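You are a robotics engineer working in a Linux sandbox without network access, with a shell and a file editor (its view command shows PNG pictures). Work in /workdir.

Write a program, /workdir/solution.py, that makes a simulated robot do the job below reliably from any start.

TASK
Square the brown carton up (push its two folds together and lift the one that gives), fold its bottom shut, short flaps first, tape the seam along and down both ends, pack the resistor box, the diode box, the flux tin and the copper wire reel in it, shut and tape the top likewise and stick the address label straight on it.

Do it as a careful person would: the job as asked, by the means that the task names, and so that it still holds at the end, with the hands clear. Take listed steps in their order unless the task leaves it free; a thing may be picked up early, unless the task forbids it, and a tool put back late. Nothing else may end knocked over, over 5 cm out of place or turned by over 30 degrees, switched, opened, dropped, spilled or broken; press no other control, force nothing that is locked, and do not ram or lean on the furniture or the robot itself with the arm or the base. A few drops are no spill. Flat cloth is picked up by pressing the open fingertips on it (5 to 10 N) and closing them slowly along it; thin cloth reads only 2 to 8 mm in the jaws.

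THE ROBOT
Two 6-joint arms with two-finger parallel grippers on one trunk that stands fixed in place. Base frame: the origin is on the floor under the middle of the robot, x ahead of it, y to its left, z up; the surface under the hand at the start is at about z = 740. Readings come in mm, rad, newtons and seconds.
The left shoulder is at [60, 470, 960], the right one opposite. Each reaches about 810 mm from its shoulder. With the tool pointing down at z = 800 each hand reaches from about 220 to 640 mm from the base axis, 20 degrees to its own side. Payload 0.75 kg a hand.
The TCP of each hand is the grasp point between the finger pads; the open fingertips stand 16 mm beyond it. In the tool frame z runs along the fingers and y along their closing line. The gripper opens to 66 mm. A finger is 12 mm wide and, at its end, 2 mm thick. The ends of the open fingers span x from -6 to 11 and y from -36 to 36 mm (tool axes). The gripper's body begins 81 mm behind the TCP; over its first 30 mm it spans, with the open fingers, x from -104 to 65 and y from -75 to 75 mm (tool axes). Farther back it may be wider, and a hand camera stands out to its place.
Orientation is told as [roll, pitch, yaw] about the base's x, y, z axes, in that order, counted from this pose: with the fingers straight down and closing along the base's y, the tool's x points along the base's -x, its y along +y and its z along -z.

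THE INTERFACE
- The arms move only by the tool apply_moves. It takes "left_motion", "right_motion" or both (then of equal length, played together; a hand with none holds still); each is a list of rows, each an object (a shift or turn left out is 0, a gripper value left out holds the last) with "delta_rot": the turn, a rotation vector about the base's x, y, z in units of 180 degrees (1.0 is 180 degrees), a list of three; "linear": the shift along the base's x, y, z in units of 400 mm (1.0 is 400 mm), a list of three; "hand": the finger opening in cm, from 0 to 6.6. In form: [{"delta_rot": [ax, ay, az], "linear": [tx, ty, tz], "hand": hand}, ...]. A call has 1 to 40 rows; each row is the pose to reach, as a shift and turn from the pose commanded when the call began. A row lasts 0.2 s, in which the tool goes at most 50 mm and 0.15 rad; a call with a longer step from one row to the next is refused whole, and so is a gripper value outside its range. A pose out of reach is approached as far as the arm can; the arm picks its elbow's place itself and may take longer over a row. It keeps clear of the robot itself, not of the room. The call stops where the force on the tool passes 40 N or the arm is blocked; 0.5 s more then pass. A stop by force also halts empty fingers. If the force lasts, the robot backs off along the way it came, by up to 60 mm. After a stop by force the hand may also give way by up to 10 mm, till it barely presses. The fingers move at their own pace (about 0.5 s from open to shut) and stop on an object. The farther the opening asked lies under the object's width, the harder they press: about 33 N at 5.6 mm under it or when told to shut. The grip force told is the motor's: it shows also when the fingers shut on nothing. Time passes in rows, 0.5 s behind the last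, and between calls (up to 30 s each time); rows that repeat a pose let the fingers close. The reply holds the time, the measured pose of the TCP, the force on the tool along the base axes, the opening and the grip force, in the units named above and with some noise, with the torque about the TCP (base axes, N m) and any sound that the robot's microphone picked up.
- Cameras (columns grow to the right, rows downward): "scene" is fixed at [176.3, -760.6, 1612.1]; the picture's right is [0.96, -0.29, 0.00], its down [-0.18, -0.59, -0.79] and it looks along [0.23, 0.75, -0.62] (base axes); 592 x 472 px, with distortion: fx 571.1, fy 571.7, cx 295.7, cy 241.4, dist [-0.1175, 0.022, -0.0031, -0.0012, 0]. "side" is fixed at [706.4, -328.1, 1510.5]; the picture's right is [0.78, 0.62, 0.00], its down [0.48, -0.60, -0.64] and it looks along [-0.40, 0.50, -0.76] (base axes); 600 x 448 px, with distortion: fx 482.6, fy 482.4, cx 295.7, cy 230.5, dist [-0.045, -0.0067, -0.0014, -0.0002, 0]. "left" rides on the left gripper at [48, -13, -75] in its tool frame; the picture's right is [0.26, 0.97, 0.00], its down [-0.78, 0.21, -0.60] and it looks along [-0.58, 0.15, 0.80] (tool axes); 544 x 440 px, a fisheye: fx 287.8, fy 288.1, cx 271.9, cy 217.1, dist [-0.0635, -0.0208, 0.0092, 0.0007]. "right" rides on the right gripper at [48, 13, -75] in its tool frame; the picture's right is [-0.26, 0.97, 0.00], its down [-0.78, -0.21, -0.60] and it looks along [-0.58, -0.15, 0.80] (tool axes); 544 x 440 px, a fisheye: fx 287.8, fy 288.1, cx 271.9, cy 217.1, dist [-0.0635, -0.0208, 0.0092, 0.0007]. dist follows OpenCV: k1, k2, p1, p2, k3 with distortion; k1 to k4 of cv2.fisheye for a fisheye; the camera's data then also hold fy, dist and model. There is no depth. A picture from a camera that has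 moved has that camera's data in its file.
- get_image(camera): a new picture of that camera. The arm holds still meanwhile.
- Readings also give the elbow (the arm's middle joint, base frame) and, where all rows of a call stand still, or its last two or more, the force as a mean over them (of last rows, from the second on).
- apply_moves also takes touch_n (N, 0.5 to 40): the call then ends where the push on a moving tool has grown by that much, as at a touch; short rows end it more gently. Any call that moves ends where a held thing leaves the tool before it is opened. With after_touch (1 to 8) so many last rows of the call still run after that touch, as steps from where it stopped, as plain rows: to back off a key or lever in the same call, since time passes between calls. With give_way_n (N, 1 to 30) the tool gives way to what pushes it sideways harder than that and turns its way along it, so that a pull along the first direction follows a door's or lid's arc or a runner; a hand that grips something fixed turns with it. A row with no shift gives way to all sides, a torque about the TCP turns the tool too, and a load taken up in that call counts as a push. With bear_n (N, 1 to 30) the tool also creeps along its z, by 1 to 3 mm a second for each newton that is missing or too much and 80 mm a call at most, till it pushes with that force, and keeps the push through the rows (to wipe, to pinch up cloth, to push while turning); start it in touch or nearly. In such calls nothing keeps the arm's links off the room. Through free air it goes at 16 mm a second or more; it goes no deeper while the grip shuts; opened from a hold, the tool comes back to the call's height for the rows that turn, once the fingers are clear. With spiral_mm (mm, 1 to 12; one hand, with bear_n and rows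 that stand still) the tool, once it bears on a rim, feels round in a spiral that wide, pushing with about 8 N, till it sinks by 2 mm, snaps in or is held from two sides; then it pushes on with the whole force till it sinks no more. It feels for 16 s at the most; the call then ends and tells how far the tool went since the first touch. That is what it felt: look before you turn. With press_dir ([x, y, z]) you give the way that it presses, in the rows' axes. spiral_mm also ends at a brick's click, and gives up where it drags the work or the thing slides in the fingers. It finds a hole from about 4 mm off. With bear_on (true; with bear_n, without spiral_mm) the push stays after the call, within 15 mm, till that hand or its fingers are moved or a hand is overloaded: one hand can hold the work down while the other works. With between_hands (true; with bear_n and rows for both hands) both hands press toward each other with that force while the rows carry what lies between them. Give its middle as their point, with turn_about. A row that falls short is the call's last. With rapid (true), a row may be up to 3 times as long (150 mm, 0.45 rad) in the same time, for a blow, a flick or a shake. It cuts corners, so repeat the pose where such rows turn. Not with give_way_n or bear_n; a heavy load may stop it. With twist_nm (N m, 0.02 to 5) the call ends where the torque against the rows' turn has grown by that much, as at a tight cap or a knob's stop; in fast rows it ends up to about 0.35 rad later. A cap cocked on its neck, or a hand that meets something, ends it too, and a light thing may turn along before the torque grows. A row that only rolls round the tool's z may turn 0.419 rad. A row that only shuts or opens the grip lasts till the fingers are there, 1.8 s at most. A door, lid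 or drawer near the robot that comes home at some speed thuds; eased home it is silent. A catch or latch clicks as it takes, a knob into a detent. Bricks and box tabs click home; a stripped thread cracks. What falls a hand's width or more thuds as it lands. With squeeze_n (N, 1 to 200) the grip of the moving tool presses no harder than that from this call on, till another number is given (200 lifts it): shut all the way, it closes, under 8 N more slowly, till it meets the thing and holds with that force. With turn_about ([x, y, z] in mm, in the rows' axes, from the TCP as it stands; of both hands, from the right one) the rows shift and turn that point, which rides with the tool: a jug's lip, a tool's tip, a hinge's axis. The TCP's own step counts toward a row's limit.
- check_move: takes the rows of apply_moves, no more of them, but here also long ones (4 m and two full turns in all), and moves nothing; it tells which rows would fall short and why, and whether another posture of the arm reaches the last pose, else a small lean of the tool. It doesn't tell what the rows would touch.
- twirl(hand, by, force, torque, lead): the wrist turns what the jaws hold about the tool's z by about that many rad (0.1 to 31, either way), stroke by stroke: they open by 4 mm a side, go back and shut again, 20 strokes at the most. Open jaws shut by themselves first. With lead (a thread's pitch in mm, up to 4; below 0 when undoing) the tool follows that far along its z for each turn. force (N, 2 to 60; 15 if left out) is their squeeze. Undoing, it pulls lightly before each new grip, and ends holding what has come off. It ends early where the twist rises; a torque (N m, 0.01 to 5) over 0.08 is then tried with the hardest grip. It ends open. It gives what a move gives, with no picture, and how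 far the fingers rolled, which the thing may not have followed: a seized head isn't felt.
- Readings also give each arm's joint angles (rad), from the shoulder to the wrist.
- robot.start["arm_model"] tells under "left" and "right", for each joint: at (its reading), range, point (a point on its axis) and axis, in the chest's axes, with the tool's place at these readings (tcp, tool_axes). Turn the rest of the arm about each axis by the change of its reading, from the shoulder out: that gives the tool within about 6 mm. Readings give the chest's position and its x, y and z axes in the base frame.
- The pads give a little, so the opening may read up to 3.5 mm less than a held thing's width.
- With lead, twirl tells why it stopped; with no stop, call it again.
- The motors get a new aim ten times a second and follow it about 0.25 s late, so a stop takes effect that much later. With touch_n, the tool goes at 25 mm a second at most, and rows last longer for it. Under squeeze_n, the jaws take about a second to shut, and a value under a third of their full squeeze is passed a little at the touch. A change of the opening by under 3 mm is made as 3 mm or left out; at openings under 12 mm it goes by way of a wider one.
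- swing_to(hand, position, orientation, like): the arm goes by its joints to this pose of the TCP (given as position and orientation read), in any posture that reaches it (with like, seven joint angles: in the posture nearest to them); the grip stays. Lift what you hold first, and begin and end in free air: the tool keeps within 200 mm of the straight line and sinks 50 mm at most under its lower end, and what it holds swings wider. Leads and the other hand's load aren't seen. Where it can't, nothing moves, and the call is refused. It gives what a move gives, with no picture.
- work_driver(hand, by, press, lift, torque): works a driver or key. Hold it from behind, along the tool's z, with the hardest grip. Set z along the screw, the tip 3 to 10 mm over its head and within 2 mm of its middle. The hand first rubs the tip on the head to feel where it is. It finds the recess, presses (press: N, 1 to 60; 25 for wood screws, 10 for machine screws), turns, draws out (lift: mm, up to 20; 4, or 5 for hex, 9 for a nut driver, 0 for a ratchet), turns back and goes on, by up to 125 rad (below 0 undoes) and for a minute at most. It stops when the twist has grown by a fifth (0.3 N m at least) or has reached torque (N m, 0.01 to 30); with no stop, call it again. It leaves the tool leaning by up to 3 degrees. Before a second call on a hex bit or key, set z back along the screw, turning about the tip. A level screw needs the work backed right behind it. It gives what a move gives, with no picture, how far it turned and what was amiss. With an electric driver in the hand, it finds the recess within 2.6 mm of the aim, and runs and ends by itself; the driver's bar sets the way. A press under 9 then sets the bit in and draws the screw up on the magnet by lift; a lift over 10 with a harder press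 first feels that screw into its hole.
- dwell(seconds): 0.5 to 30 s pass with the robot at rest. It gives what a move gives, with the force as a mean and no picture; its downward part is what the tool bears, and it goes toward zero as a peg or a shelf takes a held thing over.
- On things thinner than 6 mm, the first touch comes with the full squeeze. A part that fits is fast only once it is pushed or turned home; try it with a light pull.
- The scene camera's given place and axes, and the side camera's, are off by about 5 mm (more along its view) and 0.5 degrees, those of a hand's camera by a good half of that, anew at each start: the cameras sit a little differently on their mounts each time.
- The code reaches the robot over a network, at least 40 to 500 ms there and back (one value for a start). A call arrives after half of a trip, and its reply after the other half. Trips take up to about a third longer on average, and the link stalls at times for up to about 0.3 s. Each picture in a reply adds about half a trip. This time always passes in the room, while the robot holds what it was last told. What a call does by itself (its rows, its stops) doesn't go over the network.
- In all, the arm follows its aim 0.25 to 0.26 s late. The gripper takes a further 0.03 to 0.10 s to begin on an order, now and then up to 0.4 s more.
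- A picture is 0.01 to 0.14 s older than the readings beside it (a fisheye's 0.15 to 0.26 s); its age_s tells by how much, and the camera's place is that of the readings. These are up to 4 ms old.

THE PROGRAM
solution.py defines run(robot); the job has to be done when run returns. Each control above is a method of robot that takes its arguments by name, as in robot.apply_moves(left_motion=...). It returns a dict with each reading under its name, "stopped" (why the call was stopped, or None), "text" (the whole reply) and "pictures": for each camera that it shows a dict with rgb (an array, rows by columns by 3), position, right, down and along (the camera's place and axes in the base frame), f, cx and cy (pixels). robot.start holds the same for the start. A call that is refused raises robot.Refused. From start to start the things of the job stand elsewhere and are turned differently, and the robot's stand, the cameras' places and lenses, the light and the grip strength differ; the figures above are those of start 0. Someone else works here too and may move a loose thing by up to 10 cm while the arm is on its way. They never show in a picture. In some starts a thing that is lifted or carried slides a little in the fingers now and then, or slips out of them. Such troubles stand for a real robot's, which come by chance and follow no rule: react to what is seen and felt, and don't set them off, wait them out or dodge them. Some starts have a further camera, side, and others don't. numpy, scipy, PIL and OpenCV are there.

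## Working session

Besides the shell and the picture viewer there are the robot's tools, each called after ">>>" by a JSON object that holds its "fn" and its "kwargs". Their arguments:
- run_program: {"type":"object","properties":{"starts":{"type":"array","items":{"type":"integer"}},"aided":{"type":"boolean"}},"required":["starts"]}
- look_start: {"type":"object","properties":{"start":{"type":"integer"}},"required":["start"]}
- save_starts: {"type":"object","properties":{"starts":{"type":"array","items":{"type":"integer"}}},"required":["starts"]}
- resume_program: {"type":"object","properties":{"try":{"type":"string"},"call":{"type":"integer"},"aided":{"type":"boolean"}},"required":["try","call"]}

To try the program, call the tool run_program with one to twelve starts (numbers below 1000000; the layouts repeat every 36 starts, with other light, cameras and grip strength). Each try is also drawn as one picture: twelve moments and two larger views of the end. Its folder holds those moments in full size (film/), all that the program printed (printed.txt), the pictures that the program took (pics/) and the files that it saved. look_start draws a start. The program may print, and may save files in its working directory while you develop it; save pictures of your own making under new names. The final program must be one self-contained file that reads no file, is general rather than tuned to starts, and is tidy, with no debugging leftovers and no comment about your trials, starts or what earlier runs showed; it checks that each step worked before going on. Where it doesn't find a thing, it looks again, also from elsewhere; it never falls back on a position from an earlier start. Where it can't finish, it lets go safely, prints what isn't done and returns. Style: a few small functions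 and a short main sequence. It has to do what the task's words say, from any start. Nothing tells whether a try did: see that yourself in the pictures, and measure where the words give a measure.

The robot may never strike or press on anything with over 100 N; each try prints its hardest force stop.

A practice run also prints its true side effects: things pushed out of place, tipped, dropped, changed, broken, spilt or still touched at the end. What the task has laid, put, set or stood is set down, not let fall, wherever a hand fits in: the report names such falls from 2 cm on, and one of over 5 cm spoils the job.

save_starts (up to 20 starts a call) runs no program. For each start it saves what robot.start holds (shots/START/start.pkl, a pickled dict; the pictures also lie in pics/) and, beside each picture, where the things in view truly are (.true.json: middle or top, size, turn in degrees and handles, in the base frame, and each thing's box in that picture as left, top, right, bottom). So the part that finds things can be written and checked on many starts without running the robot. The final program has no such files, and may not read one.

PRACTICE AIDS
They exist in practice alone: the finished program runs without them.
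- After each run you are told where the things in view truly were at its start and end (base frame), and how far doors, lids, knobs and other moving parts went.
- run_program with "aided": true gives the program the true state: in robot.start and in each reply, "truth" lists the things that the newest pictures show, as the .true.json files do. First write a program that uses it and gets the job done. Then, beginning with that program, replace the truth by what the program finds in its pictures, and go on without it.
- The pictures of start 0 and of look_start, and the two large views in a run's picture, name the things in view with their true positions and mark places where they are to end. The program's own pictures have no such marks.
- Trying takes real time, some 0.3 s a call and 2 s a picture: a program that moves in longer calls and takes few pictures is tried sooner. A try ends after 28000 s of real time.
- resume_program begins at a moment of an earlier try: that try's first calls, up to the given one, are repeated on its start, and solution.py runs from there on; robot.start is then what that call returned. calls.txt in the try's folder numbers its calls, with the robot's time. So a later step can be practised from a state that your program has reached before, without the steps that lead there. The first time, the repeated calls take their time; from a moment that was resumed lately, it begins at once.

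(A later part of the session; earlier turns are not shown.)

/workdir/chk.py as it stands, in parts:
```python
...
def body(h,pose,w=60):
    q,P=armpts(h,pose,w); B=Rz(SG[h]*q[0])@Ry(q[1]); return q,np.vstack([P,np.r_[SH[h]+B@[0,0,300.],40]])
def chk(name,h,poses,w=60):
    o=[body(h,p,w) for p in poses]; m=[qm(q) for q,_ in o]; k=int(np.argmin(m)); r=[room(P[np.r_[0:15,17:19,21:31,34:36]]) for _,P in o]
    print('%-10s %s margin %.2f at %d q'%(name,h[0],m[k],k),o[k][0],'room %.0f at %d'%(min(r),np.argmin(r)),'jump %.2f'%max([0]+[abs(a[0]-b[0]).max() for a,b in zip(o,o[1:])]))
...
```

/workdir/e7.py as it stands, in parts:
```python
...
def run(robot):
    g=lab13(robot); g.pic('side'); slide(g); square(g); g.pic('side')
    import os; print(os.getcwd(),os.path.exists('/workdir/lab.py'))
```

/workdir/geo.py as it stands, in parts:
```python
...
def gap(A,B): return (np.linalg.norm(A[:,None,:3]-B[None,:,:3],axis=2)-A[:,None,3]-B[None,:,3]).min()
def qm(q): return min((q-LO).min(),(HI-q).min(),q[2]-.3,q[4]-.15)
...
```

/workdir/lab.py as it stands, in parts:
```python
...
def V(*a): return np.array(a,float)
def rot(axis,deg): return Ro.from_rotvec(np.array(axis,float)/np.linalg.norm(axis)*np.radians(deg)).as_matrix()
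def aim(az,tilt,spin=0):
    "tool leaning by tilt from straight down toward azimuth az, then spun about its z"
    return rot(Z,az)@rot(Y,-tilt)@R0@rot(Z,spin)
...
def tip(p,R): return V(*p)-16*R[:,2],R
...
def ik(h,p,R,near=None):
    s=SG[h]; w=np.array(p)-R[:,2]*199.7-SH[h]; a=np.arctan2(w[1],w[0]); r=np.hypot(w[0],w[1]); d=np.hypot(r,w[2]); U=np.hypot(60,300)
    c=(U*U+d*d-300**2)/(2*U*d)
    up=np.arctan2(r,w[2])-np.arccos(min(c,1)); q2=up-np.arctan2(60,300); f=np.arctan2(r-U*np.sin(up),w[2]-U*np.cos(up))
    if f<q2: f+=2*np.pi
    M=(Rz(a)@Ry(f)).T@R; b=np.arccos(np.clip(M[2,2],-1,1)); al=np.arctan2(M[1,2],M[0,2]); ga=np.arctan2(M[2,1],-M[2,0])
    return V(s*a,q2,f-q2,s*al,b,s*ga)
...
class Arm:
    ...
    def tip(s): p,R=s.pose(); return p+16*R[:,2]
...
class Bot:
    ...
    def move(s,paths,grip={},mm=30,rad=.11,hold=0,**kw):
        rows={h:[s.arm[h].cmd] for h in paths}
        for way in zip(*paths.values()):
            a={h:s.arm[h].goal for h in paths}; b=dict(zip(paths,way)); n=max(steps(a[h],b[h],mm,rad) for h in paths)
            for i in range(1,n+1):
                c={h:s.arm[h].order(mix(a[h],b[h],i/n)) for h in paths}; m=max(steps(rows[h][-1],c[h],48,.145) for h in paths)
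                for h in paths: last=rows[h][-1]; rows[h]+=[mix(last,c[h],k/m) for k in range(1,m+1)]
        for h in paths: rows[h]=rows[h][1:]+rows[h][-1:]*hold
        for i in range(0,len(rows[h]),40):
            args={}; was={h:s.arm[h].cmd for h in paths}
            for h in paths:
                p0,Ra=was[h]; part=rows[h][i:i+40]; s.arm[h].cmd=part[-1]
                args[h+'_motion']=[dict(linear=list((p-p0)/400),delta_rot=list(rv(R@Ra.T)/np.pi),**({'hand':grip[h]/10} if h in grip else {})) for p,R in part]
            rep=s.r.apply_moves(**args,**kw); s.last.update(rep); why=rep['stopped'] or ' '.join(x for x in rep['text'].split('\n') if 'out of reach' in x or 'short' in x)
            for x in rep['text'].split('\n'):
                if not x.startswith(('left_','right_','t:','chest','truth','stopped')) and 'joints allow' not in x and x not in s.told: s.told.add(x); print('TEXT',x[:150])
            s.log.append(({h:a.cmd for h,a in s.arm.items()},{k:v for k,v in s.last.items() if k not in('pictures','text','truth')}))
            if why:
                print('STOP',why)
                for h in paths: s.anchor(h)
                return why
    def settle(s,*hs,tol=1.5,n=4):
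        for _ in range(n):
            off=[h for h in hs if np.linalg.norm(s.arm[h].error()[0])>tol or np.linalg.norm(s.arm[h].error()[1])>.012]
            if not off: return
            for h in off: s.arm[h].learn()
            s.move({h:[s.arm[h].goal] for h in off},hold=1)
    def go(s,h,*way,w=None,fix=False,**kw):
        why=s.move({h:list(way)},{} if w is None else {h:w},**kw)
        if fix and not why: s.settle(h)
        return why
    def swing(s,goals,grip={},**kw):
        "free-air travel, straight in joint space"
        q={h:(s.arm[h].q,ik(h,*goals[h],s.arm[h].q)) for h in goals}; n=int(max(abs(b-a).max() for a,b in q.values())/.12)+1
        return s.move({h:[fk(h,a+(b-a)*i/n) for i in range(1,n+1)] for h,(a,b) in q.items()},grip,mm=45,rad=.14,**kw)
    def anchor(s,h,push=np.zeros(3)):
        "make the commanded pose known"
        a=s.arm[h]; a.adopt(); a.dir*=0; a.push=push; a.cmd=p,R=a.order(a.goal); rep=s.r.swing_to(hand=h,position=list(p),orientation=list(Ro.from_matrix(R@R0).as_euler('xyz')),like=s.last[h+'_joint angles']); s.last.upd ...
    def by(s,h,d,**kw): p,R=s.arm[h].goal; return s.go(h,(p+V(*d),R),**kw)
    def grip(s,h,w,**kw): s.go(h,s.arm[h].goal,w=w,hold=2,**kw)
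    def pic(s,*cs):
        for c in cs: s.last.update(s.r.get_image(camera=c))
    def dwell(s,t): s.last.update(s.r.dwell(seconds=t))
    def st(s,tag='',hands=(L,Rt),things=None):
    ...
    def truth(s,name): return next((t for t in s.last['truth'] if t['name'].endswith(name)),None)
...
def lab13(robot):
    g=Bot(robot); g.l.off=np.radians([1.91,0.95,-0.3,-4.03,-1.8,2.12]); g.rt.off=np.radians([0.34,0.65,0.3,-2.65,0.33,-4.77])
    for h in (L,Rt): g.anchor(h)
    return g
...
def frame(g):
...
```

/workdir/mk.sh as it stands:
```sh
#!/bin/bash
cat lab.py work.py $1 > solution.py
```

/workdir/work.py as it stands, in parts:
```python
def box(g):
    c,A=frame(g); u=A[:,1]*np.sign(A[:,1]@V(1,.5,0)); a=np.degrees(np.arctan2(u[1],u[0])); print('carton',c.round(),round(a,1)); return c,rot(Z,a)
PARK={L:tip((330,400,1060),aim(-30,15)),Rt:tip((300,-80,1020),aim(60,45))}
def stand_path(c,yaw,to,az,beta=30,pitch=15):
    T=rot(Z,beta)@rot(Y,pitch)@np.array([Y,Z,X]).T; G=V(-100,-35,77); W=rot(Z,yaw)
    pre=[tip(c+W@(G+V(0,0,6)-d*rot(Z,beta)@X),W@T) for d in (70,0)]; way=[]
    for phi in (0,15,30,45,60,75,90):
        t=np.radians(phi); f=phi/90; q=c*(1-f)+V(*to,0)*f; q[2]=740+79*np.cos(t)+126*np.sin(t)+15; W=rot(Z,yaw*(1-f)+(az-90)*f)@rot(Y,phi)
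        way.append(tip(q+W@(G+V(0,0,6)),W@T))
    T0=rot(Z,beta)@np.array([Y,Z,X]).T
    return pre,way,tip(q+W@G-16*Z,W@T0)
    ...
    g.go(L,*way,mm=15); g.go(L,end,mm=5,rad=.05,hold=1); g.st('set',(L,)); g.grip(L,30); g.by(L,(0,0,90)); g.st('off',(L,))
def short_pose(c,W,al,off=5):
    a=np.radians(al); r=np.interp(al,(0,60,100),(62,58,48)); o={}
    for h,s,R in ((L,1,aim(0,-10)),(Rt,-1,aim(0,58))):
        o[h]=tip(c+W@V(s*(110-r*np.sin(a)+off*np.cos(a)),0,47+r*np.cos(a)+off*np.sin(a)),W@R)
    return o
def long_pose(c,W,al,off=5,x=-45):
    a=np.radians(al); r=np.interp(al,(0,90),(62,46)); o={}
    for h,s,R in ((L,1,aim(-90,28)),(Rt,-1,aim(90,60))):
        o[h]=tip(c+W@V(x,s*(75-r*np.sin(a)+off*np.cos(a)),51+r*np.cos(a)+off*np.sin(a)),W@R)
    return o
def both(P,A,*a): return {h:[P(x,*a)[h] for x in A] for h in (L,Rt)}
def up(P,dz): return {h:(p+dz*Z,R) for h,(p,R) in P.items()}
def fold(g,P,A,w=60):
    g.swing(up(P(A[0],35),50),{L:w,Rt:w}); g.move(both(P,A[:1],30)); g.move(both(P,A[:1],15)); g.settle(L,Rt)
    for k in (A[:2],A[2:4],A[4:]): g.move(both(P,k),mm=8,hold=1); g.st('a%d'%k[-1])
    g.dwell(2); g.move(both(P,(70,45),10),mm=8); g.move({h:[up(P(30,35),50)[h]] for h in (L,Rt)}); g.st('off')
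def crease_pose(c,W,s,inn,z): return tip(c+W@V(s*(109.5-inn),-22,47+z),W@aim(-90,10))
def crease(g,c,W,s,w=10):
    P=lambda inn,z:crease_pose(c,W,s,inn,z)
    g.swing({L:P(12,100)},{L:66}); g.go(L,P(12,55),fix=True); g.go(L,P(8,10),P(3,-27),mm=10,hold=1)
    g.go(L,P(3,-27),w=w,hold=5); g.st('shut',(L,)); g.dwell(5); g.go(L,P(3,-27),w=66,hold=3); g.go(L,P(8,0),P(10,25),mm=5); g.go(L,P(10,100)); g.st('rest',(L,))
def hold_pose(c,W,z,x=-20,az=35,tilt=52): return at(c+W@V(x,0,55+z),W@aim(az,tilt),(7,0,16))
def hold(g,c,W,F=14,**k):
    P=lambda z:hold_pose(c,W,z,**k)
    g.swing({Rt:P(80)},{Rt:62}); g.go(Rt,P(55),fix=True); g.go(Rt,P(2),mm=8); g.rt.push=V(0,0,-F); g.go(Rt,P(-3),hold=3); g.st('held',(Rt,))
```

View /workdir/runs/054_start13/film.png

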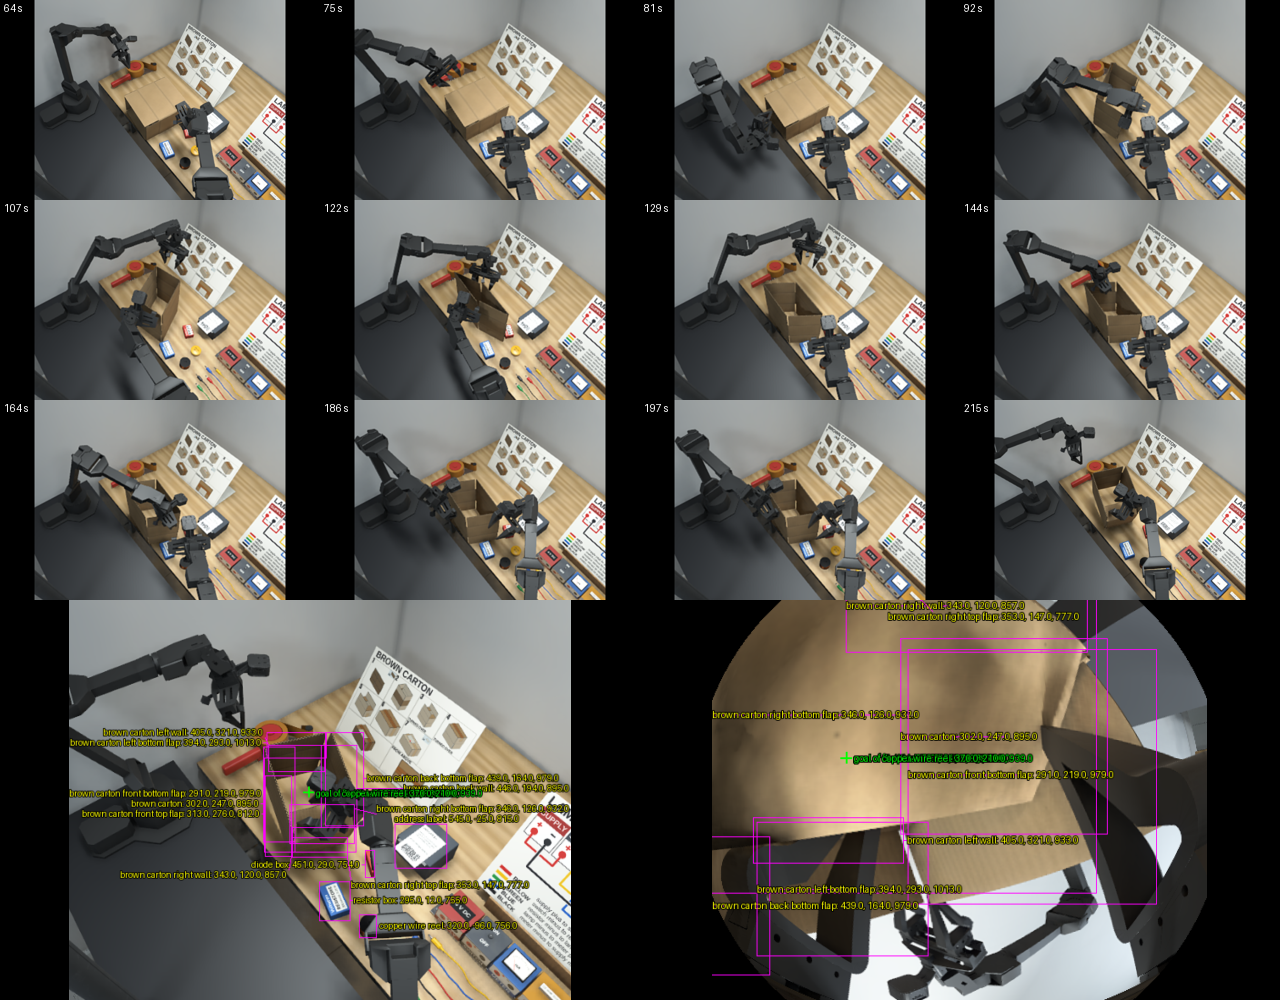

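```bash
cd /workdir && ls runs/054_start13/film runs/054_start13/pics | head -40; sed -n 46,75p runs/054_start13/calls.txt | tr '\n' ';'; python3 -c "
import cv2,glob,numpy as np
fs=sorted(glob.glob('runs/054_start13/film/*'))[3:6]
cv2.imwrite('v/a.png',np.hstack([cv2.resize(cv2.imread(f)[40:400,60:400],None,fx=1.7,fy=1.7) for f in fs]))"
```

```text
runs/054_start13/film:
00_64s.png
01_75s.png
02_81s.png
03_92s.png
04_107s.png
05_122s.png
06_129s.png
07_144s.png
08_164s.png
09_186s.png
10_197s.png
11_215s.png

runs/054_start13/pics:
058_side.json
058_side.png
155_side.json
155_side.png
46 64.7 s swing_to;47 65.6 s swing_to;48 68.7 s apply_moves;49 74.8 s apply_moves;50 81.1 s apply_moves;51 82.1 s apply_moves;52 83.2 s apply_moves;53 85.1 s apply_moves;54 86.7 s apply_moves;55 92.2 s apply_moves;56 94.3 s apply_moves;57 95.8 s apply_moves;58 97.3 s apply_moves;59 98.4 s apply_moves;60 107.2 s apply_moves;61 108.6 s apply_moves;62 109.8 s apply_moves;63 110.7 s apply_moves;64 111.7 s apply_moves;65 112.8 s apply_moves;66 114.9 s apply_moves;67 117.0 s apply_moves;68 118.9 s apply_moves;69 121.6 s dwell;70 124.1 s apply_moves;71 125.4 s apply_moves;72 128.6 s apply_moves;73 129.5 s apply_moves;74 132.2 s apply_moves;75 133.3 s apply_moves;
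```

View /workdir/v/a.png

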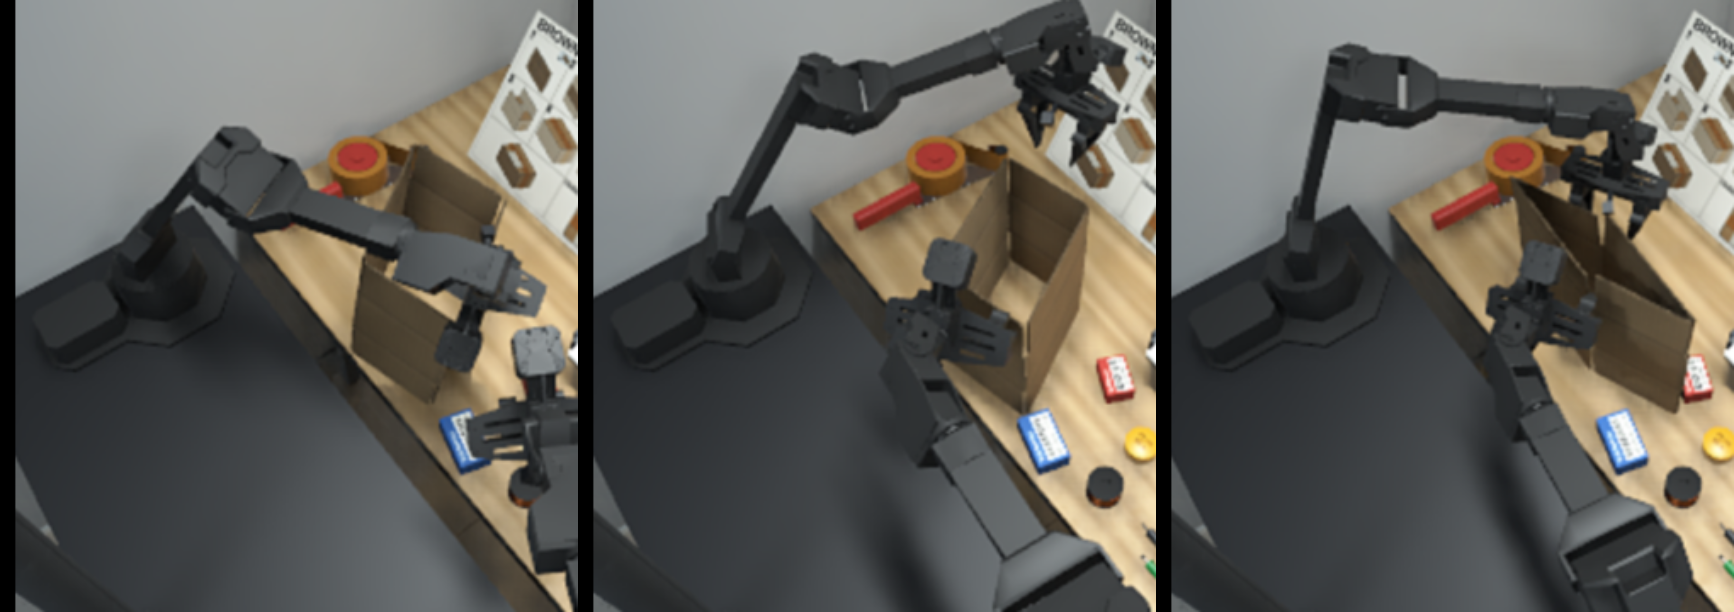

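```bash
cd /workdir && python3 - <<'EOF'
s=open('work.py').read()
a=s.index('def both('); b=s.index('def crease_pose')
s=s[:a]+'''def up(P,dz): return {h:(p+dz*Z,R) for h,(p,R) in P.items()}
def fold(g,Q,A,hands=(L,Rt),w=60):
    P=lambda *a:{h:Q(*a)[h] for h in hands}; way=lambda A,*a:{h:[P(x,*a)[h] for x in A] for h in hands}
    g.swing(up(P(A[0],45),60),{h:w for h in hands}); g.move(way(A[:1],45)); g.move(way(A[:1],25)); g.settle(*hands)
    for k in (A[:1],A[1:2],A[2:4],A[4:]): g.move(way(k),mm=8,hold=1); g.st('a%d'%k[-1],hands)
    g.dwell(2); g.move(way((70,45),10),mm=8); g.move({h:[up(P(30,35),50)[h]] for h in hands}); g.st('off',hands)
def vice_pose(c,W,dz=0): return tip(c+W@V(-30,-77,96+dz),W@aim(0,48))
def vice(g,c,W,to):
    g.swing({Rt:vice_pose(c,W,70)},{Rt:50}); g.go(Rt,vice_pose(c,W,45),fix=True); g.go(Rt,vice_pose(c,W),mm=12,fix=True); g.grip(Rt,0); g.st('vice',(Rt,))
    g.go(Rt,vice_pose(*to),mm=8,fix=True); g.st('vice',(Rt,))
'''+s[b:]
a=s.index('def crease(g'); b=s.index('def hold_pose')
s=s[:a]+'''def crease(g,c,W,s,meanwhile=None,w=10):
    P=lambda inn,z:crease_pose(c,W,s,inn,z)
    g.swing({L:P(12,100)},{L:66}); g.go(L,P(12,55),fix=True); g.go(L,P(8,10),P(3,-27),mm=10,hold=1)
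    g.go(L,P(3,-27),w=w,hold=5); g.st('shut',(L,))
    meanwhile() if meanwhile else g.dwell(5)
    g.go(L,P(3,-27),w=66,hold=3); g.go(L,P(8,0),P(10,25),mm=5); g.go(L,P(10,100)); g.st('rest',(L,))
def shorts(g,c,W):
    A=(0,15,35,55,75,92); Q=lambda *a:short_pose(c,W,*a)
    fold(g,Q,A,(L,))
    def near(): g.go(Rt,vice_pose(c,W),w=40,hold=2); g.go(Rt,vice_pose(c,W,70)); fold(g,Q,A,(Rt,)); g.swing({Rt:PARK[Rt]})
    crease(g,c,W,1,near); crease(g,c,W,-1)
'''+s[b:]
s=s.replace("def box(g):\n    c,A=frame(g); u=A[:,1]*np.sign(A[:,1]@V(1,.5,0)); a=np.degrees(np.arctan2(u[1],u[0])); print('carton',c.round(),round(a,1)); return c,rot(Z,a)",
"""def box(g):
    "frame of the right long wall, as if the carton were square"
    c,A=frame(g); u=A[:,1]*np.sign(A[:,1]@V(1,.5,0)); a=np.degrees(np.arctan2(u[1],u[0])); W=rot(Z,a); t=g.truth('brown carton')
    if t: d=(c-V(*t['centre']))@W; c=c+W@V(d[0],d[1]+75,0) if d[1]<0 else c+W@V(-d[0],75-d[1],0); c=c-W@V(0,2*(d[1]<0)-2*(d[1]>0),0)*0
    print('carton',c.round(),round(a,1)); return c,W""")
open('work.py','w').write(s)
EOF
cat > e23.py <<'EOF'
def run(robot):
    g=lab13(robot); g.pic('side'); c,W=box(g); g.swing({L:PARK[L]}); to=V(375,190,866),rot(Z,27)
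    vice(g,c,W,to); shorts(g,*box(g)); c,W=box(g)
    fold(g,lambda *a:long_pose(c,W,*a),(0,15,35,55,70,85)); g.swing({L:PARK[L]})
    hold(g,*box(g)); g.pic('side')
EOF
python3 - <<'EOF'
s=open('/workdir/lab.py').read()
s=s.replace("""                print('STOP',why)
                for h in paths: s.anchor(h)""","""                print('STOP',why); s.stops=getattr(s,'stops',0)+1
                if s.stops>3: raise RuntimeError('stops')
                for h in paths: s.anchor(h)""")
open('/workdir/lab.py','w').write(s)
EOF
./mk.sh e23.py
```

```text
(no output)
```

>>> {"fn": "resume_program", "kwargs": {"try": "054_start13", "call": 59, "aided": true}}

```text
start 13: the program crashed; ended at 228 s after 78 calls; force stops 0; side effects: pc carton front bottom is still touched; picture: runs/055_start13/film.png
truly, at the start (base frame, mm): resistor box middle [296.0, 14.0, 755.0], turned 74.0 degrees; brown carton inside top [395.0, 345.0, 818.0], turned -90.0 degrees; diode box middle [450.0, 29.0, 754.0], turned 63.0 degrees; flux tin middle [406.0, -80.0, 753.0], turned -90.0 degrees; copper wire reel middle [320.0, -96.0, 756.0], turned -90.0 degrees; address label middle [545.0, -25.0, 815.0], turned -90.0 degrees; brown carton left bottom flap middle [355.0, 380.0, 748.0], turned to 0.0 degrees (shut 90.0, open 0.0); brown carton front bottom flap middle [351.0, 345.0, 742.0], turned to 0.0 degrees (shut 90.0, open 0.0); brown carton left wall middle [440.0, 380.0, 748.0], turned to 2.0 degrees (shut 90.0, open 0.0); brown carton back bottom flap middle [351.0, 195.0, 751.0], turned to 0.0 degrees (shut 90.0, open 0.0); brown carton right bottom flap middle [355.0, 160.0, 744.0], turned to -0.0 degrees (shut 90.0, open 0.0); red tape gun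 middle [443.0, 550.0, 769.0], turned 0.0 degrees; brown carton left top flap middle [525.0, 380.0, 748.0], turned to 0.0 degrees (shut 90.0, open 0.0); black banana plug middle [329.0, -191.0, 746.0], turned 90.0 degrees; brown carton front top flap middle [529.0, 345.0, 742.0], turned to 0.0 degrees (shut 90.0, open 0.0); brown carton back wall middle [440.0, 195.0, 751.0], turned to 178.0 degrees (shut 90.0, open 0.0)
truly, at the end (base frame, mm): brown carton middle [357.0, 239.0, 866.0], turned -136.0 degrees; resistor box middle [293.0, -20.0, 755.0], turned 63.0 degrees; brown carton inside top [410.0, 183.0, 911.0], turned -136.0 degrees; diode box middle [450.0, 29.0, 754.0], turned 63.0 degrees; flux tin middle [406.0, -80.0, 753.0], turned -90.0 degrees; copper wire reel middle [320.0, -96.0, 756.0], turned -90.0 degrees; address label middle [545.0, -25.0, 815.0], turned -90.0 degrees; brown carton back bottom flap middle [417.0, 97.0, 955.0], turned to -1.2 degrees (shut 90.0, open 0.0); brown carton right bottom flap middle [305.0, 91.0, 951.0], turned to -0.8 degrees (shut 90.0, open 0.0); brown carton front bottom flap middle [356.0, 240.0, 955.0], turned to -1.9 degrees (shut 90.0, open 0.0); brown carton back wall middle [416.0, 97.0, 866.0], turned to 111.7 degrees (shut 90.0, open 0.0); brown carton right wall middle [305.0, 91.0, 866.0], turned to 68.3 degrees (shut 90.0, open 0.0); brown carton left bottom flap middle [461.0, 242.0, 951.0], turned to 11.4 degrees (shut 90.0, open 0.0); brown carton right top flap middle [306.0, 91.0, 782.0], turned to 1.2 degrees (shut 90.0, open 0.0); brown carton front top flap middle [357.0, 239.0, 778.0], turned to -0.2 degrees (shut 90.0, open 0.0); brown carton left wall middle [468.0, 245.0, 866.0], turned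 to 68.3 degrees (shut 90.0, open 0.0)
truly, parts that move: brown carton left bottom flap turns from 90 (shut) to 0 (open) degrees: 0 at the start, 0 to 26.1 on the way, 11.4 at the end; brown carton front bottom flap turns from 90 (shut) to 0 (open) degrees: 0 at the start, -5.8 to 0.5 on the way, -1.9 at the end; brown carton left wall turns from 90 (shut) to 0 (open) degrees: 2 at the start, 2 to 113.1 on the way, 68.3 at the end; brown carton back bottom flap turns from 90 (shut) to 0 (open) degrees: 0 at the start, -9 to 2.1 on the way, -1.2 at the end; brown carton right bottom flap turns from 90 (shut) to 0 (open) degrees: -0 at the start, -0.8 to 6.7 on the way, -0.8 at the end; brown carton left top flap turns from 90 (shut) to 0 (open) degrees: 0 at the start, -3.4 to 0 on the way, -1.4 at the end; brown carton front top flap turns from 90 (shut) to 0 (open) degrees: 0 at the start, -1.4 to 10.3 on the way, -0.2 at the end; brown carton back wall turns from 90 (shut) to 0 (open) degrees: 178 at the start, 66.9 to 178 on the way, 111.7 at the end
197 |l 290,116,900 e-2,4,-11 F2,0,20 w11 | [carton 355,240,870 y-137.0 t89] bb-1 bt3 fb-2 ft-1 lb11 rb5 rt1 rw67@300,94,866
rest t209 |l 295,124,1015 e-1,-1,1 F0,-1,-3 w66 | [carton 359,243,866 y-138.0 t90] bb-1 bt1 fb-2 lb11 lw68@470,245,866 rt1 rw68@303,96,866
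carton [364. 154. 866.] 41.7
UNREACH right [ 403.4    11.66 1040.62] [ 0.66  1.07  0.2   1.08  1.78 -1.34]
UNREACH right [ 411.5    17.89 1013.81] [ 0.66  1.12  0.2   1.07  1.76 -1.38]
UNREACH right [419.61  24.12 987.  ] [ 0.66  1.16  0.2   1.07  1.74 -1.42]
TEXT right hand out of reach, approached as far as the arm can: row 1 (row 1: the arm is stretched; short by 6.0 mm and 0.0 rad)
STOP right hand out of reach, approached as far as the arm can: row 1 (row 1: the arm is stretched; short by 6.0 mm and 0.0 rad)
TEXT right hand out of reach, approached as far as the arm can: row 2 (row 2: the arm is stretched; short by 21.0 mm and 0.0 rad)
STOP right hand out of reach, approached as far as the arm can: row 2 (row 2: the arm is stretched; short by 21.0 mm and 0.0 rad)
TEXT right hand out of reach, approached as far as the arm can: row 4 (row 4: the arm is stretched; short by 8.0 mm and 0.0 rad)
STOP right hand out of reach, approached as far as the arm can: row 4 (row 4: the arm is stretched; short by 8.0 mm and 0.0 rad)
a0 t227 |l 275,188,979 e-1,0,0 F2,-1,-1 w60 |r 390,53,1002 e-2,-1,5 F0,0,-2 w60 | [carton 359,243,866 y-138.0 t90] bb-1 bt1 fb-2 lb11 rt1 rw68@303,96,866
TEXT right hand out of reach, approached as far as the arm can: row 5 (row 5: the arm is stretched; short by 7.0 mm and 0.017 rad)
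STOP right hand out of reach, approached as far as the arm can: row 5 (row 5: the arm is stretched; short by 7.0 mm and 0.017 rad)
Traceback (most recent call last):
  File "solution.py", line 242, in run
    fold(g,lambda *a:long_pose(c,W,*a),(0,15,35,55,70,85)); g.swing({L:PARK[L]})
    ~~~~^^^^^^^^^^^^^^^^^^^^^^^^^^^^^^^^^^^^^^^^^^^^^^^^^^
  File "solution.py", line 217, in fold
    for k in (A[:1],A[1:2],A[2:4],A[4:]): g.move(way(k),mm=8,hold=1); g.st('a%d'%k[-1],hands)
                                          ~~~~~~^^^^^^^^^^^^^^^^^^^^
  File "solution.py", line 89, in move
    if s.stops>3: raise RuntimeError('stops')
                  ^^^^^^^^^^^^^^^^^^^^^^^^^^^
RuntimeError: stops
```

```bash
cd /workdir && head -16 $(ls -d runs/*|tail -1)/printed.txt | cut -c1-200
```

```text
carton [367. 187. 866.] 28.3
vice t118 |r 378,103,958 e0,2,4 F0,-3,7 w2 | [carton 360,268,867 y-150.0 t90] bb2 lw74@477,250,866 rb1 rt-1 rw74@283,138,866
vice t123 |r 383,108,964 e1,0,-2 F-1,-3,-4 w2 | [carton 365,272,867 y-153.0 t88] bb-1 lw77@485,248,870 rb1 rt-1 rw77@286,146,869
carton [372. 189. 870.] 27.1
a0 t132 |l 475,243,979 e-1,-2,0 F11,-2,1 w60 | [carton 329,258,869 y-152.0 t87] bb-2 lb5 lw91@466,244,874 rb1 rw91@268,139,872
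a15 t134 |l 463,237,978 e-3,-3,-1 F11,-2,3 w60 | [carton 301,240,869 y-152.0 t87] bb-2 lb9 lw103@450,236,874 rb1 rw103@254,129,872
a55 t136 |l 442,231,967 e-12,-13,-13 F15,4,11 w60 | [carton 284,232,867 y-152.0 t86] bb-5 lb23 lw109@438,233,870 rb1 rw109@242,127,872
a92 t138 |l 445,233,935 e-19,-17,-15 F12,10,18 w59 | [carton 278,234,873 y-156.0 t88] bb-9 bt1 lb26 lw113@436,226,866 rb1 rw113@232,135,880
off t144 |l 470,242,1035 e0,-3,1 F-8,5,-3 w60 | [carton 324,257,871 y-152.0 t87] bb-2 bt1 lb11 lw91@460,242,869 rb1 rt1 rw91@263,138,878
shut t156 |l 482,218,899 e-5,0,-10 F1,0,10 w10 | [carton 341,266,873 y-153.0 t89] bb-1 bt1 lb12 lw82@467,246,868 rb1 rw82@269,143,885
a0 t165 |r 269,137,978 e0,0,1 F-1,-9,-1 w60 | [carton 340,267,872 y-152.0 t90] lb11 lw81@464,246,865 rb1 rw81@267,143,880
a15 t166 |r 278,145,977 e6,-1,0 F-4,-10,0 w60 | [carton 344,261,873 y-148.0 t91] lb12 lw78@465,247,865 rb6 rt1 rw78@275,130,882
a55 t168 |r 310,159,954 e4,0,0 F-4,-10,1 w60 | [carton 374,227,874 y-123.0 t93] fb-5 ft9 lb12 lt-3 lw54@464,248,865 rb1 rw54@340,63,883
a92 t170 |r 315,163,934 e3,-1,-14 F-4,-1,8 w60 | [carton 379,227,871 y-123.0 t92] bb-1 fb-5 ft4 lb11 lt-1 lw50@465,247,866 rb4 rw50@342,61,877
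off t176 |r 273,137,1040 e0,1,-4 F1,-1,-3 w60 | [carton 370,235,871 y-130.0 t92] bb-1 fb-4 ft2 lb11 lt-1 lw56@466,247,866 rb1 rw56@321,77,876
rest t186 |l 470,214,1017 e0,0,-1 F-1,0,-3 w66 | [carton 357,245,866 y-137.0 t90] bb-1 fb-2 ft1 lb11 lt-1 lw67@467,248,866 rb1 rw67@302,98,866
```

```bash
cd /workdir && cat > t1.py <<'EOF'
from chk import *
c,W=V(375,190,866),rot(Z,27); res=[]
for x in (-30,0,30):
 for t in (40,48):
  q,B=body(Rt,tip(c+W@V(x,-77,100),W@aim(0,t)),4)
  for y in (10,30,45):
   for tl in (15,25,35):
    for sp in (0,90,-90):
     gs=[];m=9
     for s,yy,t2 in ((-1,y,tl),(1,-55,20)):
      for al,off in ((0,45),(0,5),(45,5),(92,5)):
        a=np.radians(al); r=58; p=tip(c+W@V(s*(110-r*np.sin(a)+off*np.cos(a)),yy,47+r*np.cos(a)+off*np.sin(a)),W@aim(-90,t2,sp*(s<0)))
        ql,A=body(L,p,0); gs.append(gap(A,B)); m=min(m,qm(ql))
     res.append((round(min(gs[:4])),round(min(gs[4:])),round(qm(q),2),round(m,2),x,t,y,tl,sp))
for r in sorted([r for r in res if r[2]>.1],key=lambda r:-min(r[:2]))[:14]: print(r)
print([r for r in res if r[4:]==(0,48,45,25,0)])
EOF
python3 t1.py | sed 's/np.float64//g'
```

```text
(39, 34, (0.52), (0.3), -30, 48, 45, 35, 90)
(43, 34, (0.52), (0.3), -30, 48, 45, 35, -90)
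(36, 29, (0.45), (0.3), -30, 40, 45, 35, 90)
(37, 29, (0.45), (0.3), -30, 40, 45, 35, -90)
(29, 34, (0.52), (0.29), -30, 48, 30, 35, -90)
(28, 34, (0.52), (0.3), -30, 48, 45, 35, 0)
(25, 34, (0.52), (0.29), -30, 48, 30, 35, 90)
(23, 29, (0.45), (0.29), -30, 40, 30, 35, -90)
(23, 34, (0.52), (0.49), -30, 48, 45, 25, -90)
(21, 29, (0.45), (0.29), -30, 40, 30, 35, 90)
(19, 29, (0.45), (0.3), -30, 40, 45, 35, 0)
(19, 34, (0.52), (0.49), -30, 48, 45, 25, 90)
(17, 29, (0.45), (0.49), -30, 40, 45, 25, -90)
(17, 34, (0.52), (0.29), -30, 48, 30, 35, 0)
[(-9, 9, (0.41), (0.49), 0, 48, 45, 25, 0)]
```

```bash
cd /workdir && cat > t1.py <<'EOF'
from chk import *
to,az=(375,190),27
for beta in (0,15,30):
    pre,way,end=stand_path(V(360,345,817),0,to,az+180,beta); chk('stand%d'%beta,L,pre+way+[end])
    if beta==30:
        for p in pre+way+[end]: print(ik(L,*p))
    c,W=V(375,190,866),rot(Z,27); A=body(L,end,4)[1]
    for azr,tl in ((0,58),(20,50),(35,45)):
      ps=[]
      for al,off in ((0,45),(0,5),(45,5),(92,5)):
        a=np.radians(al); r=58; ps.append(tip(c+W@V(-(110-r*np.sin(a)+off*np.cos(a)),52,47+r*np.cos(a)+off*np.sin(a)),W@aim(azr,tl)))
      print(azr,tl,[round(gap(A,body(Rt,p,0)[1])) for p in ps],[round(qm(ik(Rt,*p)),2) for p in ps])
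    print('vice gap',gap(A,body(Rt,vice_pose(c,W),50)[1]))
EOF
python3 t1.py | sed 's/np.float64//g'
```

```text
stand0     l margin 0.30 at 1 q [ 1.62  0.13  2.8  -1.47  1.33  1.36] room 15 at 0 jump 0.62
0 58 [147, 116, 74, 48] [(0.43), (0.32), (0.05), (-0.1)]
20 50 [137, 101, 58, 26] [(0.6), (0.51), (0.37), (0.27)]
35 45 [123, 88, 46, 12] [(0.51), (0.55), (0.4), (0.3)]
vice gap 74.3062359965342
stand15    l margin 0.21 at 6 q [ 0.62  0.43  1.05 -0.14  1.99  0.47] room 15 at 0 jump 0.56
0 58 [176, 142, 98, 76] [(0.43), (0.32), (0.05), (-0.1)]
20 50 [161, 123, 79, 52] [(0.6), (0.51), (0.37), (0.27)]
35 45 [146, 109, 65, 37] [(0.51), (0.55), (0.4), (0.3)]
vice gap 96.41585676032395
stand30    l margin -0.08 at 6 q [ 0.56  0.63  0.77 -0.02  2.28  0.55] room 15 at 0 jump 0.55
[ 1.71  0.36  2.3  -0.87  1.62  1.19]
[ 1.5   0.29  2.43 -1.06  1.5   1.2 ]
[ 1.5   0.23  2.43 -1.06  1.54  1.14]
[ 1.23  0.25  1.91 -0.85  1.72  0.64]
[ 0.99  0.42  1.36 -0.63  1.98  0.38]
[ 0.77  0.61  0.88 -0.39  2.24  0.34]
[ 0.56  0.63  0.77 -0.02  2.28  0.55]
[0.38 0.42 1.18 0.29 1.97 0.7 ]
[0.24 0.14 1.73 0.54 1.51 0.69]
[0.35 0.29 1.55 0.38 1.67 0.79]
0 58 [185, 146, 104, 100] [(0.43), (0.32), (0.05), (-0.1)]
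20 50 [185, 145, 104, 82] [(0.6), (0.51), (0.37), (0.27)]
35 45 [174, 135, 91, 66] [(0.51), (0.55), (0.4), (0.3)]
vice gap 121.19232408958271
```

```bash
cd /workdir && python3 - <<'EOF'
s=open('work.py').read()
a=s.index('def stand_path'); b=s.index('def short_pose')
s=s[:a]+'''def stand_path(c,yaw,to,az,beta=15,pitch=15):
    T0=rot(Z,beta)@np.array([Y,Z,X]).T; T=T0@rot(X,pitch); G=V(-100,-25,77); W=rot(Z,yaw)
    pre=[tip(c+W@(G+V(0,0,6)-d*rot(Z,beta)@X),W@T) for d in (70,0)]; way=[]
    for phi,f,k in ((0,0,0),(20,.15,0),(40,.4,.05),(60,.7,.2),(75,.9,.45),(85,1,.7),(90,1,1)):
        t=np.radians(phi); q=c*(1-f)+V(to[0],to[1],0)*f; q[2]=740+79*np.cos(t)+126*np.sin(t)+15; W=rot(Z,yaw*(1-k)+(az+90)*k)@rot(Y,phi)
        way.append(tip(q+W@(G+V(0,0,6*(1-f))),W@T0@rot(X,pitch*(1-k))))
    return pre,way,tip(q+W@G-17*Z,W@T0)
def standup(g,to,az):
    c,A=frame(g); u=A[:,1]; pre,way,end=stand_path(c,np.degrees(np.arctan2(-u[0],u[1])),to,az)
    g.go(Rt,PARK[Rt]); g.swing({L:tip((300,250,1060),aim(-10,30,-90))},{L:60}); g.swing({L:(pre[0][0]+50*Z,pre[0][1])}); g.go(L,pre[0],fix=True)
    g.go(L,pre[1],mm=12,fix=True); g.grip(L,0); g.st('grip',(L,))
    g.go(L,*way,mm=15); g.settle(L); g.st('up',(L,)); g.go(L,end,mm=5,rad=.05,hold=1); g.st('set',(L,))
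def push_pose(c,W,h,s,y,R):
    def P(al,off=5):
        a=np.radians(al); r=58; return {h:tip(c+W@V(s*(110-r*np.sin(a)+off*np.cos(a)),y,47+r*np.cos(a)+off*np.sin(a)),W@R)}
    return P
'''+s[b:]
a=s.index('def vice(g'); b=s.index('def crease_pose')
s=s[:a]+'''def vice(g,c,W):
    g.swing({Rt:vice_pose(c,W,70)},{Rt:50}); g.go(Rt,vice_pose(c,W,45),fix=True); g.go(Rt,vice_pose(c,W),mm=12,fix=True); g.grip(Rt,0); g.st('vice',(Rt,))
'''+s[b:]
a=s.index('def shorts(g'); b=s.index('def hold_pose')
s=s[:a]+'''def shorts(g,c,W):
    A=(0,15,35,55,75,92)
    fold(g,push_pose(c,W,Rt,-1,50,aim(20,50)),A,(Rt,),0); vice(g,c,W); g.go(L,g.l.goal,w=40,hold=2); g.by(L,(0,0,80))
    fold(g,push_pose(c,W,L,1,-48,aim(-90,20)),A,(L,),0); c,W=box(g)
    crease(g,c,W,1); g.go(Rt,g.rt.goal,w=40,hold=2); g.by(Rt,(0,0,70)); g.swing({Rt:PARK[Rt]}); crease(g,*box(g),-1)
'''+s[b:]
a=s.index('def box(g'); b=s.index('PARK=')
s=s[:a]+'''def box(g,side=0):
    c,A=frame(g); u=A[:,1]*np.sign(A[:,1]@V(1,.5,0)); a=np.degrees(np.arctan2(u[1],u[0])); W=rot(Z,a); t=g.truth('brown carton')
    if side: d=(V(*t['centre'])-c)@W; c=c+W@V(d[0]*side*np.sign(d[1]),side*(abs(d[1])-77),0)
    print('carton',c.round(),round(a,1)); return c,W
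'''+s[b:]
open('work.py','w').write(s)
EOF
cat > t1.py <<'EOF'
from chk import *
pre,way,end=stand_path(V(360,345,817),0,(375,190),27); chk('stand',L,pre+way+[end]); print(pre[0][1])
for p in pre+way+[end]: print(ik(L,*p))
EOF
python3 t1.py
cat > e23.py <<'EOF'
def run(robot):
    g=lab13(robot); standup(g,(375,190),27); g.pic('side'); shorts(g,*box(g,1)); c,W=box(g)
    fold(g,lambda *a:long_pose(c,W,*a),(0,15,35,55,70,85)); g.swing({L:PARK[L]})
    hold(g,*box(g)); g.pic('side')
EOF
./mk.sh e23.py
```

```text
stand      l margin 0.30 at 6 q [ 0.64  0.48  1.02 -0.12  1.9   0.02] room 15 at 1 jump 0.82
[[-0.26  0.25  0.93]
 [ 0.97  0.07  0.25]
 [ 0.    0.97 -0.26]]
[ 1.87  0.24  2.55 -0.96  1.51  1.27]
[ 1.58  0.19  2.65 -1.24  1.4   1.28]
[ 1.58  0.11  2.65 -1.23  1.42  1.2 ]
[ 1.29 -0.25  2.39 -1.04  1.28  0.39]
[ 1.03 -0.08  1.89 -0.68  1.37 -0.14]
[ 0.82  0.29  1.29 -0.37  1.71 -0.27]
[ 0.64  0.48  1.02 -0.12  1.9   0.02]
[0.51 0.37 1.26 0.09 1.76 0.39]
[0.46 0.13 1.64 0.21 1.53 0.91]
[0.46 0.15 1.68 0.21 1.48 0.89]
```

>>> {"fn": "resume_program", "kwargs": {"try": "030_start13", "call": 45, "aided": true}}

```text
start 13: the program ran to its end; ended at 235 s after 92 calls; force stops 0; side effects: pc carton back bottom is still touched; pc carton front bottom is still touched; picture: runs/056_start13/film.png
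truly, at the start (base frame, mm): resistor box middle [296.0, 14.0, 755.0], turned 74.0 degrees; brown carton inside top [395.0, 345.0, 818.0], turned -90.0 degrees; diode box middle [450.0, 29.0, 754.0], turned 63.0 degrees; flux tin middle [406.0, -80.0, 753.0], turned -90.0 degrees; copper wire reel middle [320.0, -96.0, 756.0], turned -90.0 degrees; address label middle [545.0, -25.0, 815.0], turned -90.0 degrees; brown carton left bottom flap middle [355.0, 380.0, 748.0], turned to 0.0 degrees (shut 90.0, open 0.0); brown carton front bottom flap middle [351.0, 345.0, 742.0], turned to 0.0 degrees (shut 90.0, open 0.0); brown carton left wall middle [440.0, 380.0, 748.0], turned to 2.0 degrees (shut 90.0, open 0.0); brown carton back bottom flap middle [351.0, 195.0, 751.0], turned to 0.0 degrees (shut 90.0, open 0.0); brown carton right bottom flap middle [355.0, 160.0, 744.0], turned to -0.0 degrees (shut 90.0, open 0.0); red tape gun middle [443.0, 550.0, 769.0], turned 0.0 degrees; brown carton left top flap middle [525.0, 380.0, 748.0], turned to 0.0 degrees (shut 90.0, open 0.0); black banana plug middle [329.0, -191.0, 746.0], turned 90.0 degrees; brown carton front top flap middle [529.0, 345.0, 742.0], turned to 0.0 degrees (shut 90.0, open 0.0); brown carton back wall middle [440.0, 195.0, 751.0], turned to 178.0 degrees (shut 90.0, open 0.0)
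truly, at the end (base frame, mm): brown carton middle [400.0, 129.0, 866.0], turned 32.0 degrees; resistor box middle [296.0, 14.0, 755.0], turned 74.0 degrees; brown carton inside top [359.0, 194.0, 911.0], turned 32.0 degrees; diode box middle [450.0, 29.0, 754.0], turned 63.0 degrees; flux tin middle [406.0, -80.0, 753.0], turned -90.0 degrees; copper wire reel middle [320.0, -96.0, 756.0], turned -90.0 degrees; address label middle [545.0, -25.0, 815.0], turned -90.0 degrees; brown carton front bottom flap middle [380.0, 162.0, 917.0], turned to 90.5 degrees (shut 90.0, open 0.0); brown carton back bottom flap middle [344.0, 230.0, 917.0], turned to 90.4 degrees (shut 90.0, open 0.0); brown carton left bottom flap middle [300.0, 156.0, 910.0], turned to 95.1 degrees (shut 90.0, open 0.0); brown carton right bottom flap middle [424.0, 236.0, 910.0], turned to 94.1 degrees (shut 90.0, open 0.0); brown carton back wall middle [324.0, 263.0, 866.0], turned to 92.3 degrees (shut 90.0, open 0.0); brown carton left wall middle [267.0, 137.0, 866.0], turned to 87.7 degrees (shut 90.0, open 0.0); brown carton right wall middle [457.0, 255.0, 866.0], turned to 87.7 degrees (shut 90.0, open 0.0); brown carton left top flap middle [267.0, 137.0, 781.0], turned to 0.0 degrees (shut 90.0, open 0.0); brown carton back top flap middle [324.0, 262.0, 778.0], turned to 0.6 degrees (shut 90.0, open 0.0)
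truly, parts that move: brown carton left bottom flap turns from 90 (shut) to 0 (open) degrees: 0 at the start, 0 to 163.5 on the way, 95.1 at the end; brown carton front bottom flap turns from 90 (shut) to 0 (open) degrees: 0 at the start, -1.6 to 90.5 on the way, 90.5 at the end; brown carton left wall turns from 90 (shut) to 0 (open) degrees: 2 at the start, 2 to 93.5 on the way, 87.7 at the end; brown carton back bottom flap turns from 90 (shut) to 0 (open) degrees: 0 at the start, -5.1 to 90.4 on the way, 90.4 at the end; brown carton right bottom flap turns from 90 (shut) to 0 (open) degrees: -0 at the start, -0 to 162.7 on the way, 94.1 at the end; brown carton left top flap turns from 90 (shut) to 0 (open) degrees: 0 at the start, 0 to 0 on the way, 0 at the end; brown carton front top flap turns from 90 (shut) to 0 (open) degrees: 0 at the start, -2.2 to 1.4 on the way, 0.2 at the end; brown carton back wall turns from 90 (shut) to 0 (open) degrees: 178 at the start, 86.5 to 178 on the way, 92.3 at the end
 F0,-2,3 w2 | [carton 408,124,866 y27.0 t90] fb1 ft1 lb47 lw88@276,143,866 rw88@475,245,866
a0 t140 |l 504,204,972 e-2,-2,-1 F6,-2,1 w0 | [carton 408,126,866 y27.0 t90] lb47 lw88@275,144,866 rb3 rw88@474,246,866
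a15 t141 |l 492,200,971 e-3,-5,-1 F9,-2,1 w0 | [carton 407,126,866 y27.0 t90] lb47 lw88@275,144,866 rb12 rw88@473,247,866
a55 t143 |l 463,184,958 e-4,-5,-7 F7,-2,4 w0 | [carton 406,127,866 y28.0 t90] lb47 lw92@269,141,866 rb40 rw92@467,246,866
a92 t145 |l 447,174,918 e-1,0,-2 F1,0,6 w0 | [carton 406,127,866 y28.0 t90] lb47 lw92@269,141,866 rb84 rw92@467,245,866
off t152 |l 499,200,1030 e0,1,1 F-6,3,-3 w0 | [carton 406,127,866 y28.0 t90] lb47 lw92@269,142,866 rb46 rw92@467,246,866
carton [368. 194. 866.] 27.7
STOP stopped in row 2 (left hand): the held thing left the tool; the commanded pose is now the measured one
shut t159 |l 475,228,887 e-1,0,0 F1,0,1 w10 | [carton 406,127,867 y27.0 t90] lb47 lw93@268,144,867 rb162 rw93@468,244,866
rest t171 |l 467,221,1016 e-1,0,-3 F-1,0,-4 w66 | [carton 406,127,867 y27.0 t90] lb47 lw91@270,145,867 rb94 rw91@470,245,867
carton [370. 195. 866.] 26.6
STOP stopped in row 1 (left hand): the held thing left the tool; the commanded pose is now the measured one
shut t186 |l 285,127,886 e-1,0,0 F0,2,1 w11 | [carton 403,132,867 y29.0 t90] lb163 lw88@270,147,866 rb94
rest t198 |l 293,129,1013 e-2,1,0 F1,1,-3 w66 | [carton 401,131,866 y30.0 t90] lb95 lw87@268,143,866 rb94 rw87@462,255,866
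carton [365. 199. 866.] 30.0
a0 t210 |l 287,245,980 e-1,0,-1 F-3,4,-2 w60 |r 370,107,979 e-4,0,0 F-9,-11,-2 w60 | [carton 400,132,866 y30.0 t90] fb1 lb95 lw87@267,145,866 rb94 rw87@461,256,866
a15 t211 |l 295,234,977 e-1,-1,-1 F-6,8,-1 w60 |r 368,116,976 e-10,5,0 F-6,-14,-1 w60 | [carton 400,132,866 y30.0 t90] bb12 fb9 lb95 lw87@267,144,866 rb94 rw87@461,256,866
a55 t213 |l 310,208,956 e-2,-1,-5 F-5,6,2 w60 |r 358,142,963 e-14,4,-12 F0,-8,6 w60 | [carton 399,134,866 y30.0 t90] bb47 bt2 fb38 ft-1 lb95 lw87@266,146,866 rb94 rw87@460,258,866
a85 t215 |l 316,198,936 e-4,3,-9 F2,-2,11 w60 |r 341,154,927 e-1,-2,-1 F4,6,7 w60 | [carton 398,134,866 y30.0 t90] bb72 fb88 ft-2 lb95 lw87@266,147,866 rb94 rw87@460,258,866
off t220 |l 288,243,1036 e0,0,-3 F0,-1,-3 w60 |r 361,108,1030 e3,2,3 F-3,-3,-1 w60 | [carton 399,133,866 y31.0 t90] bb39 bt1 fb49 lb95 lw87@267,144,866 rb94 rw87@459,258,866
carton [363. 201. 866.] 30.7
held t235 |r 346,192,924 e2,3,-1 F2,5,22 w62 | [carton 400,129,866 y32.0 t90] bb90 fb90 lb95 lw87@267,137,866 rb94 rw87@457,255,866
```

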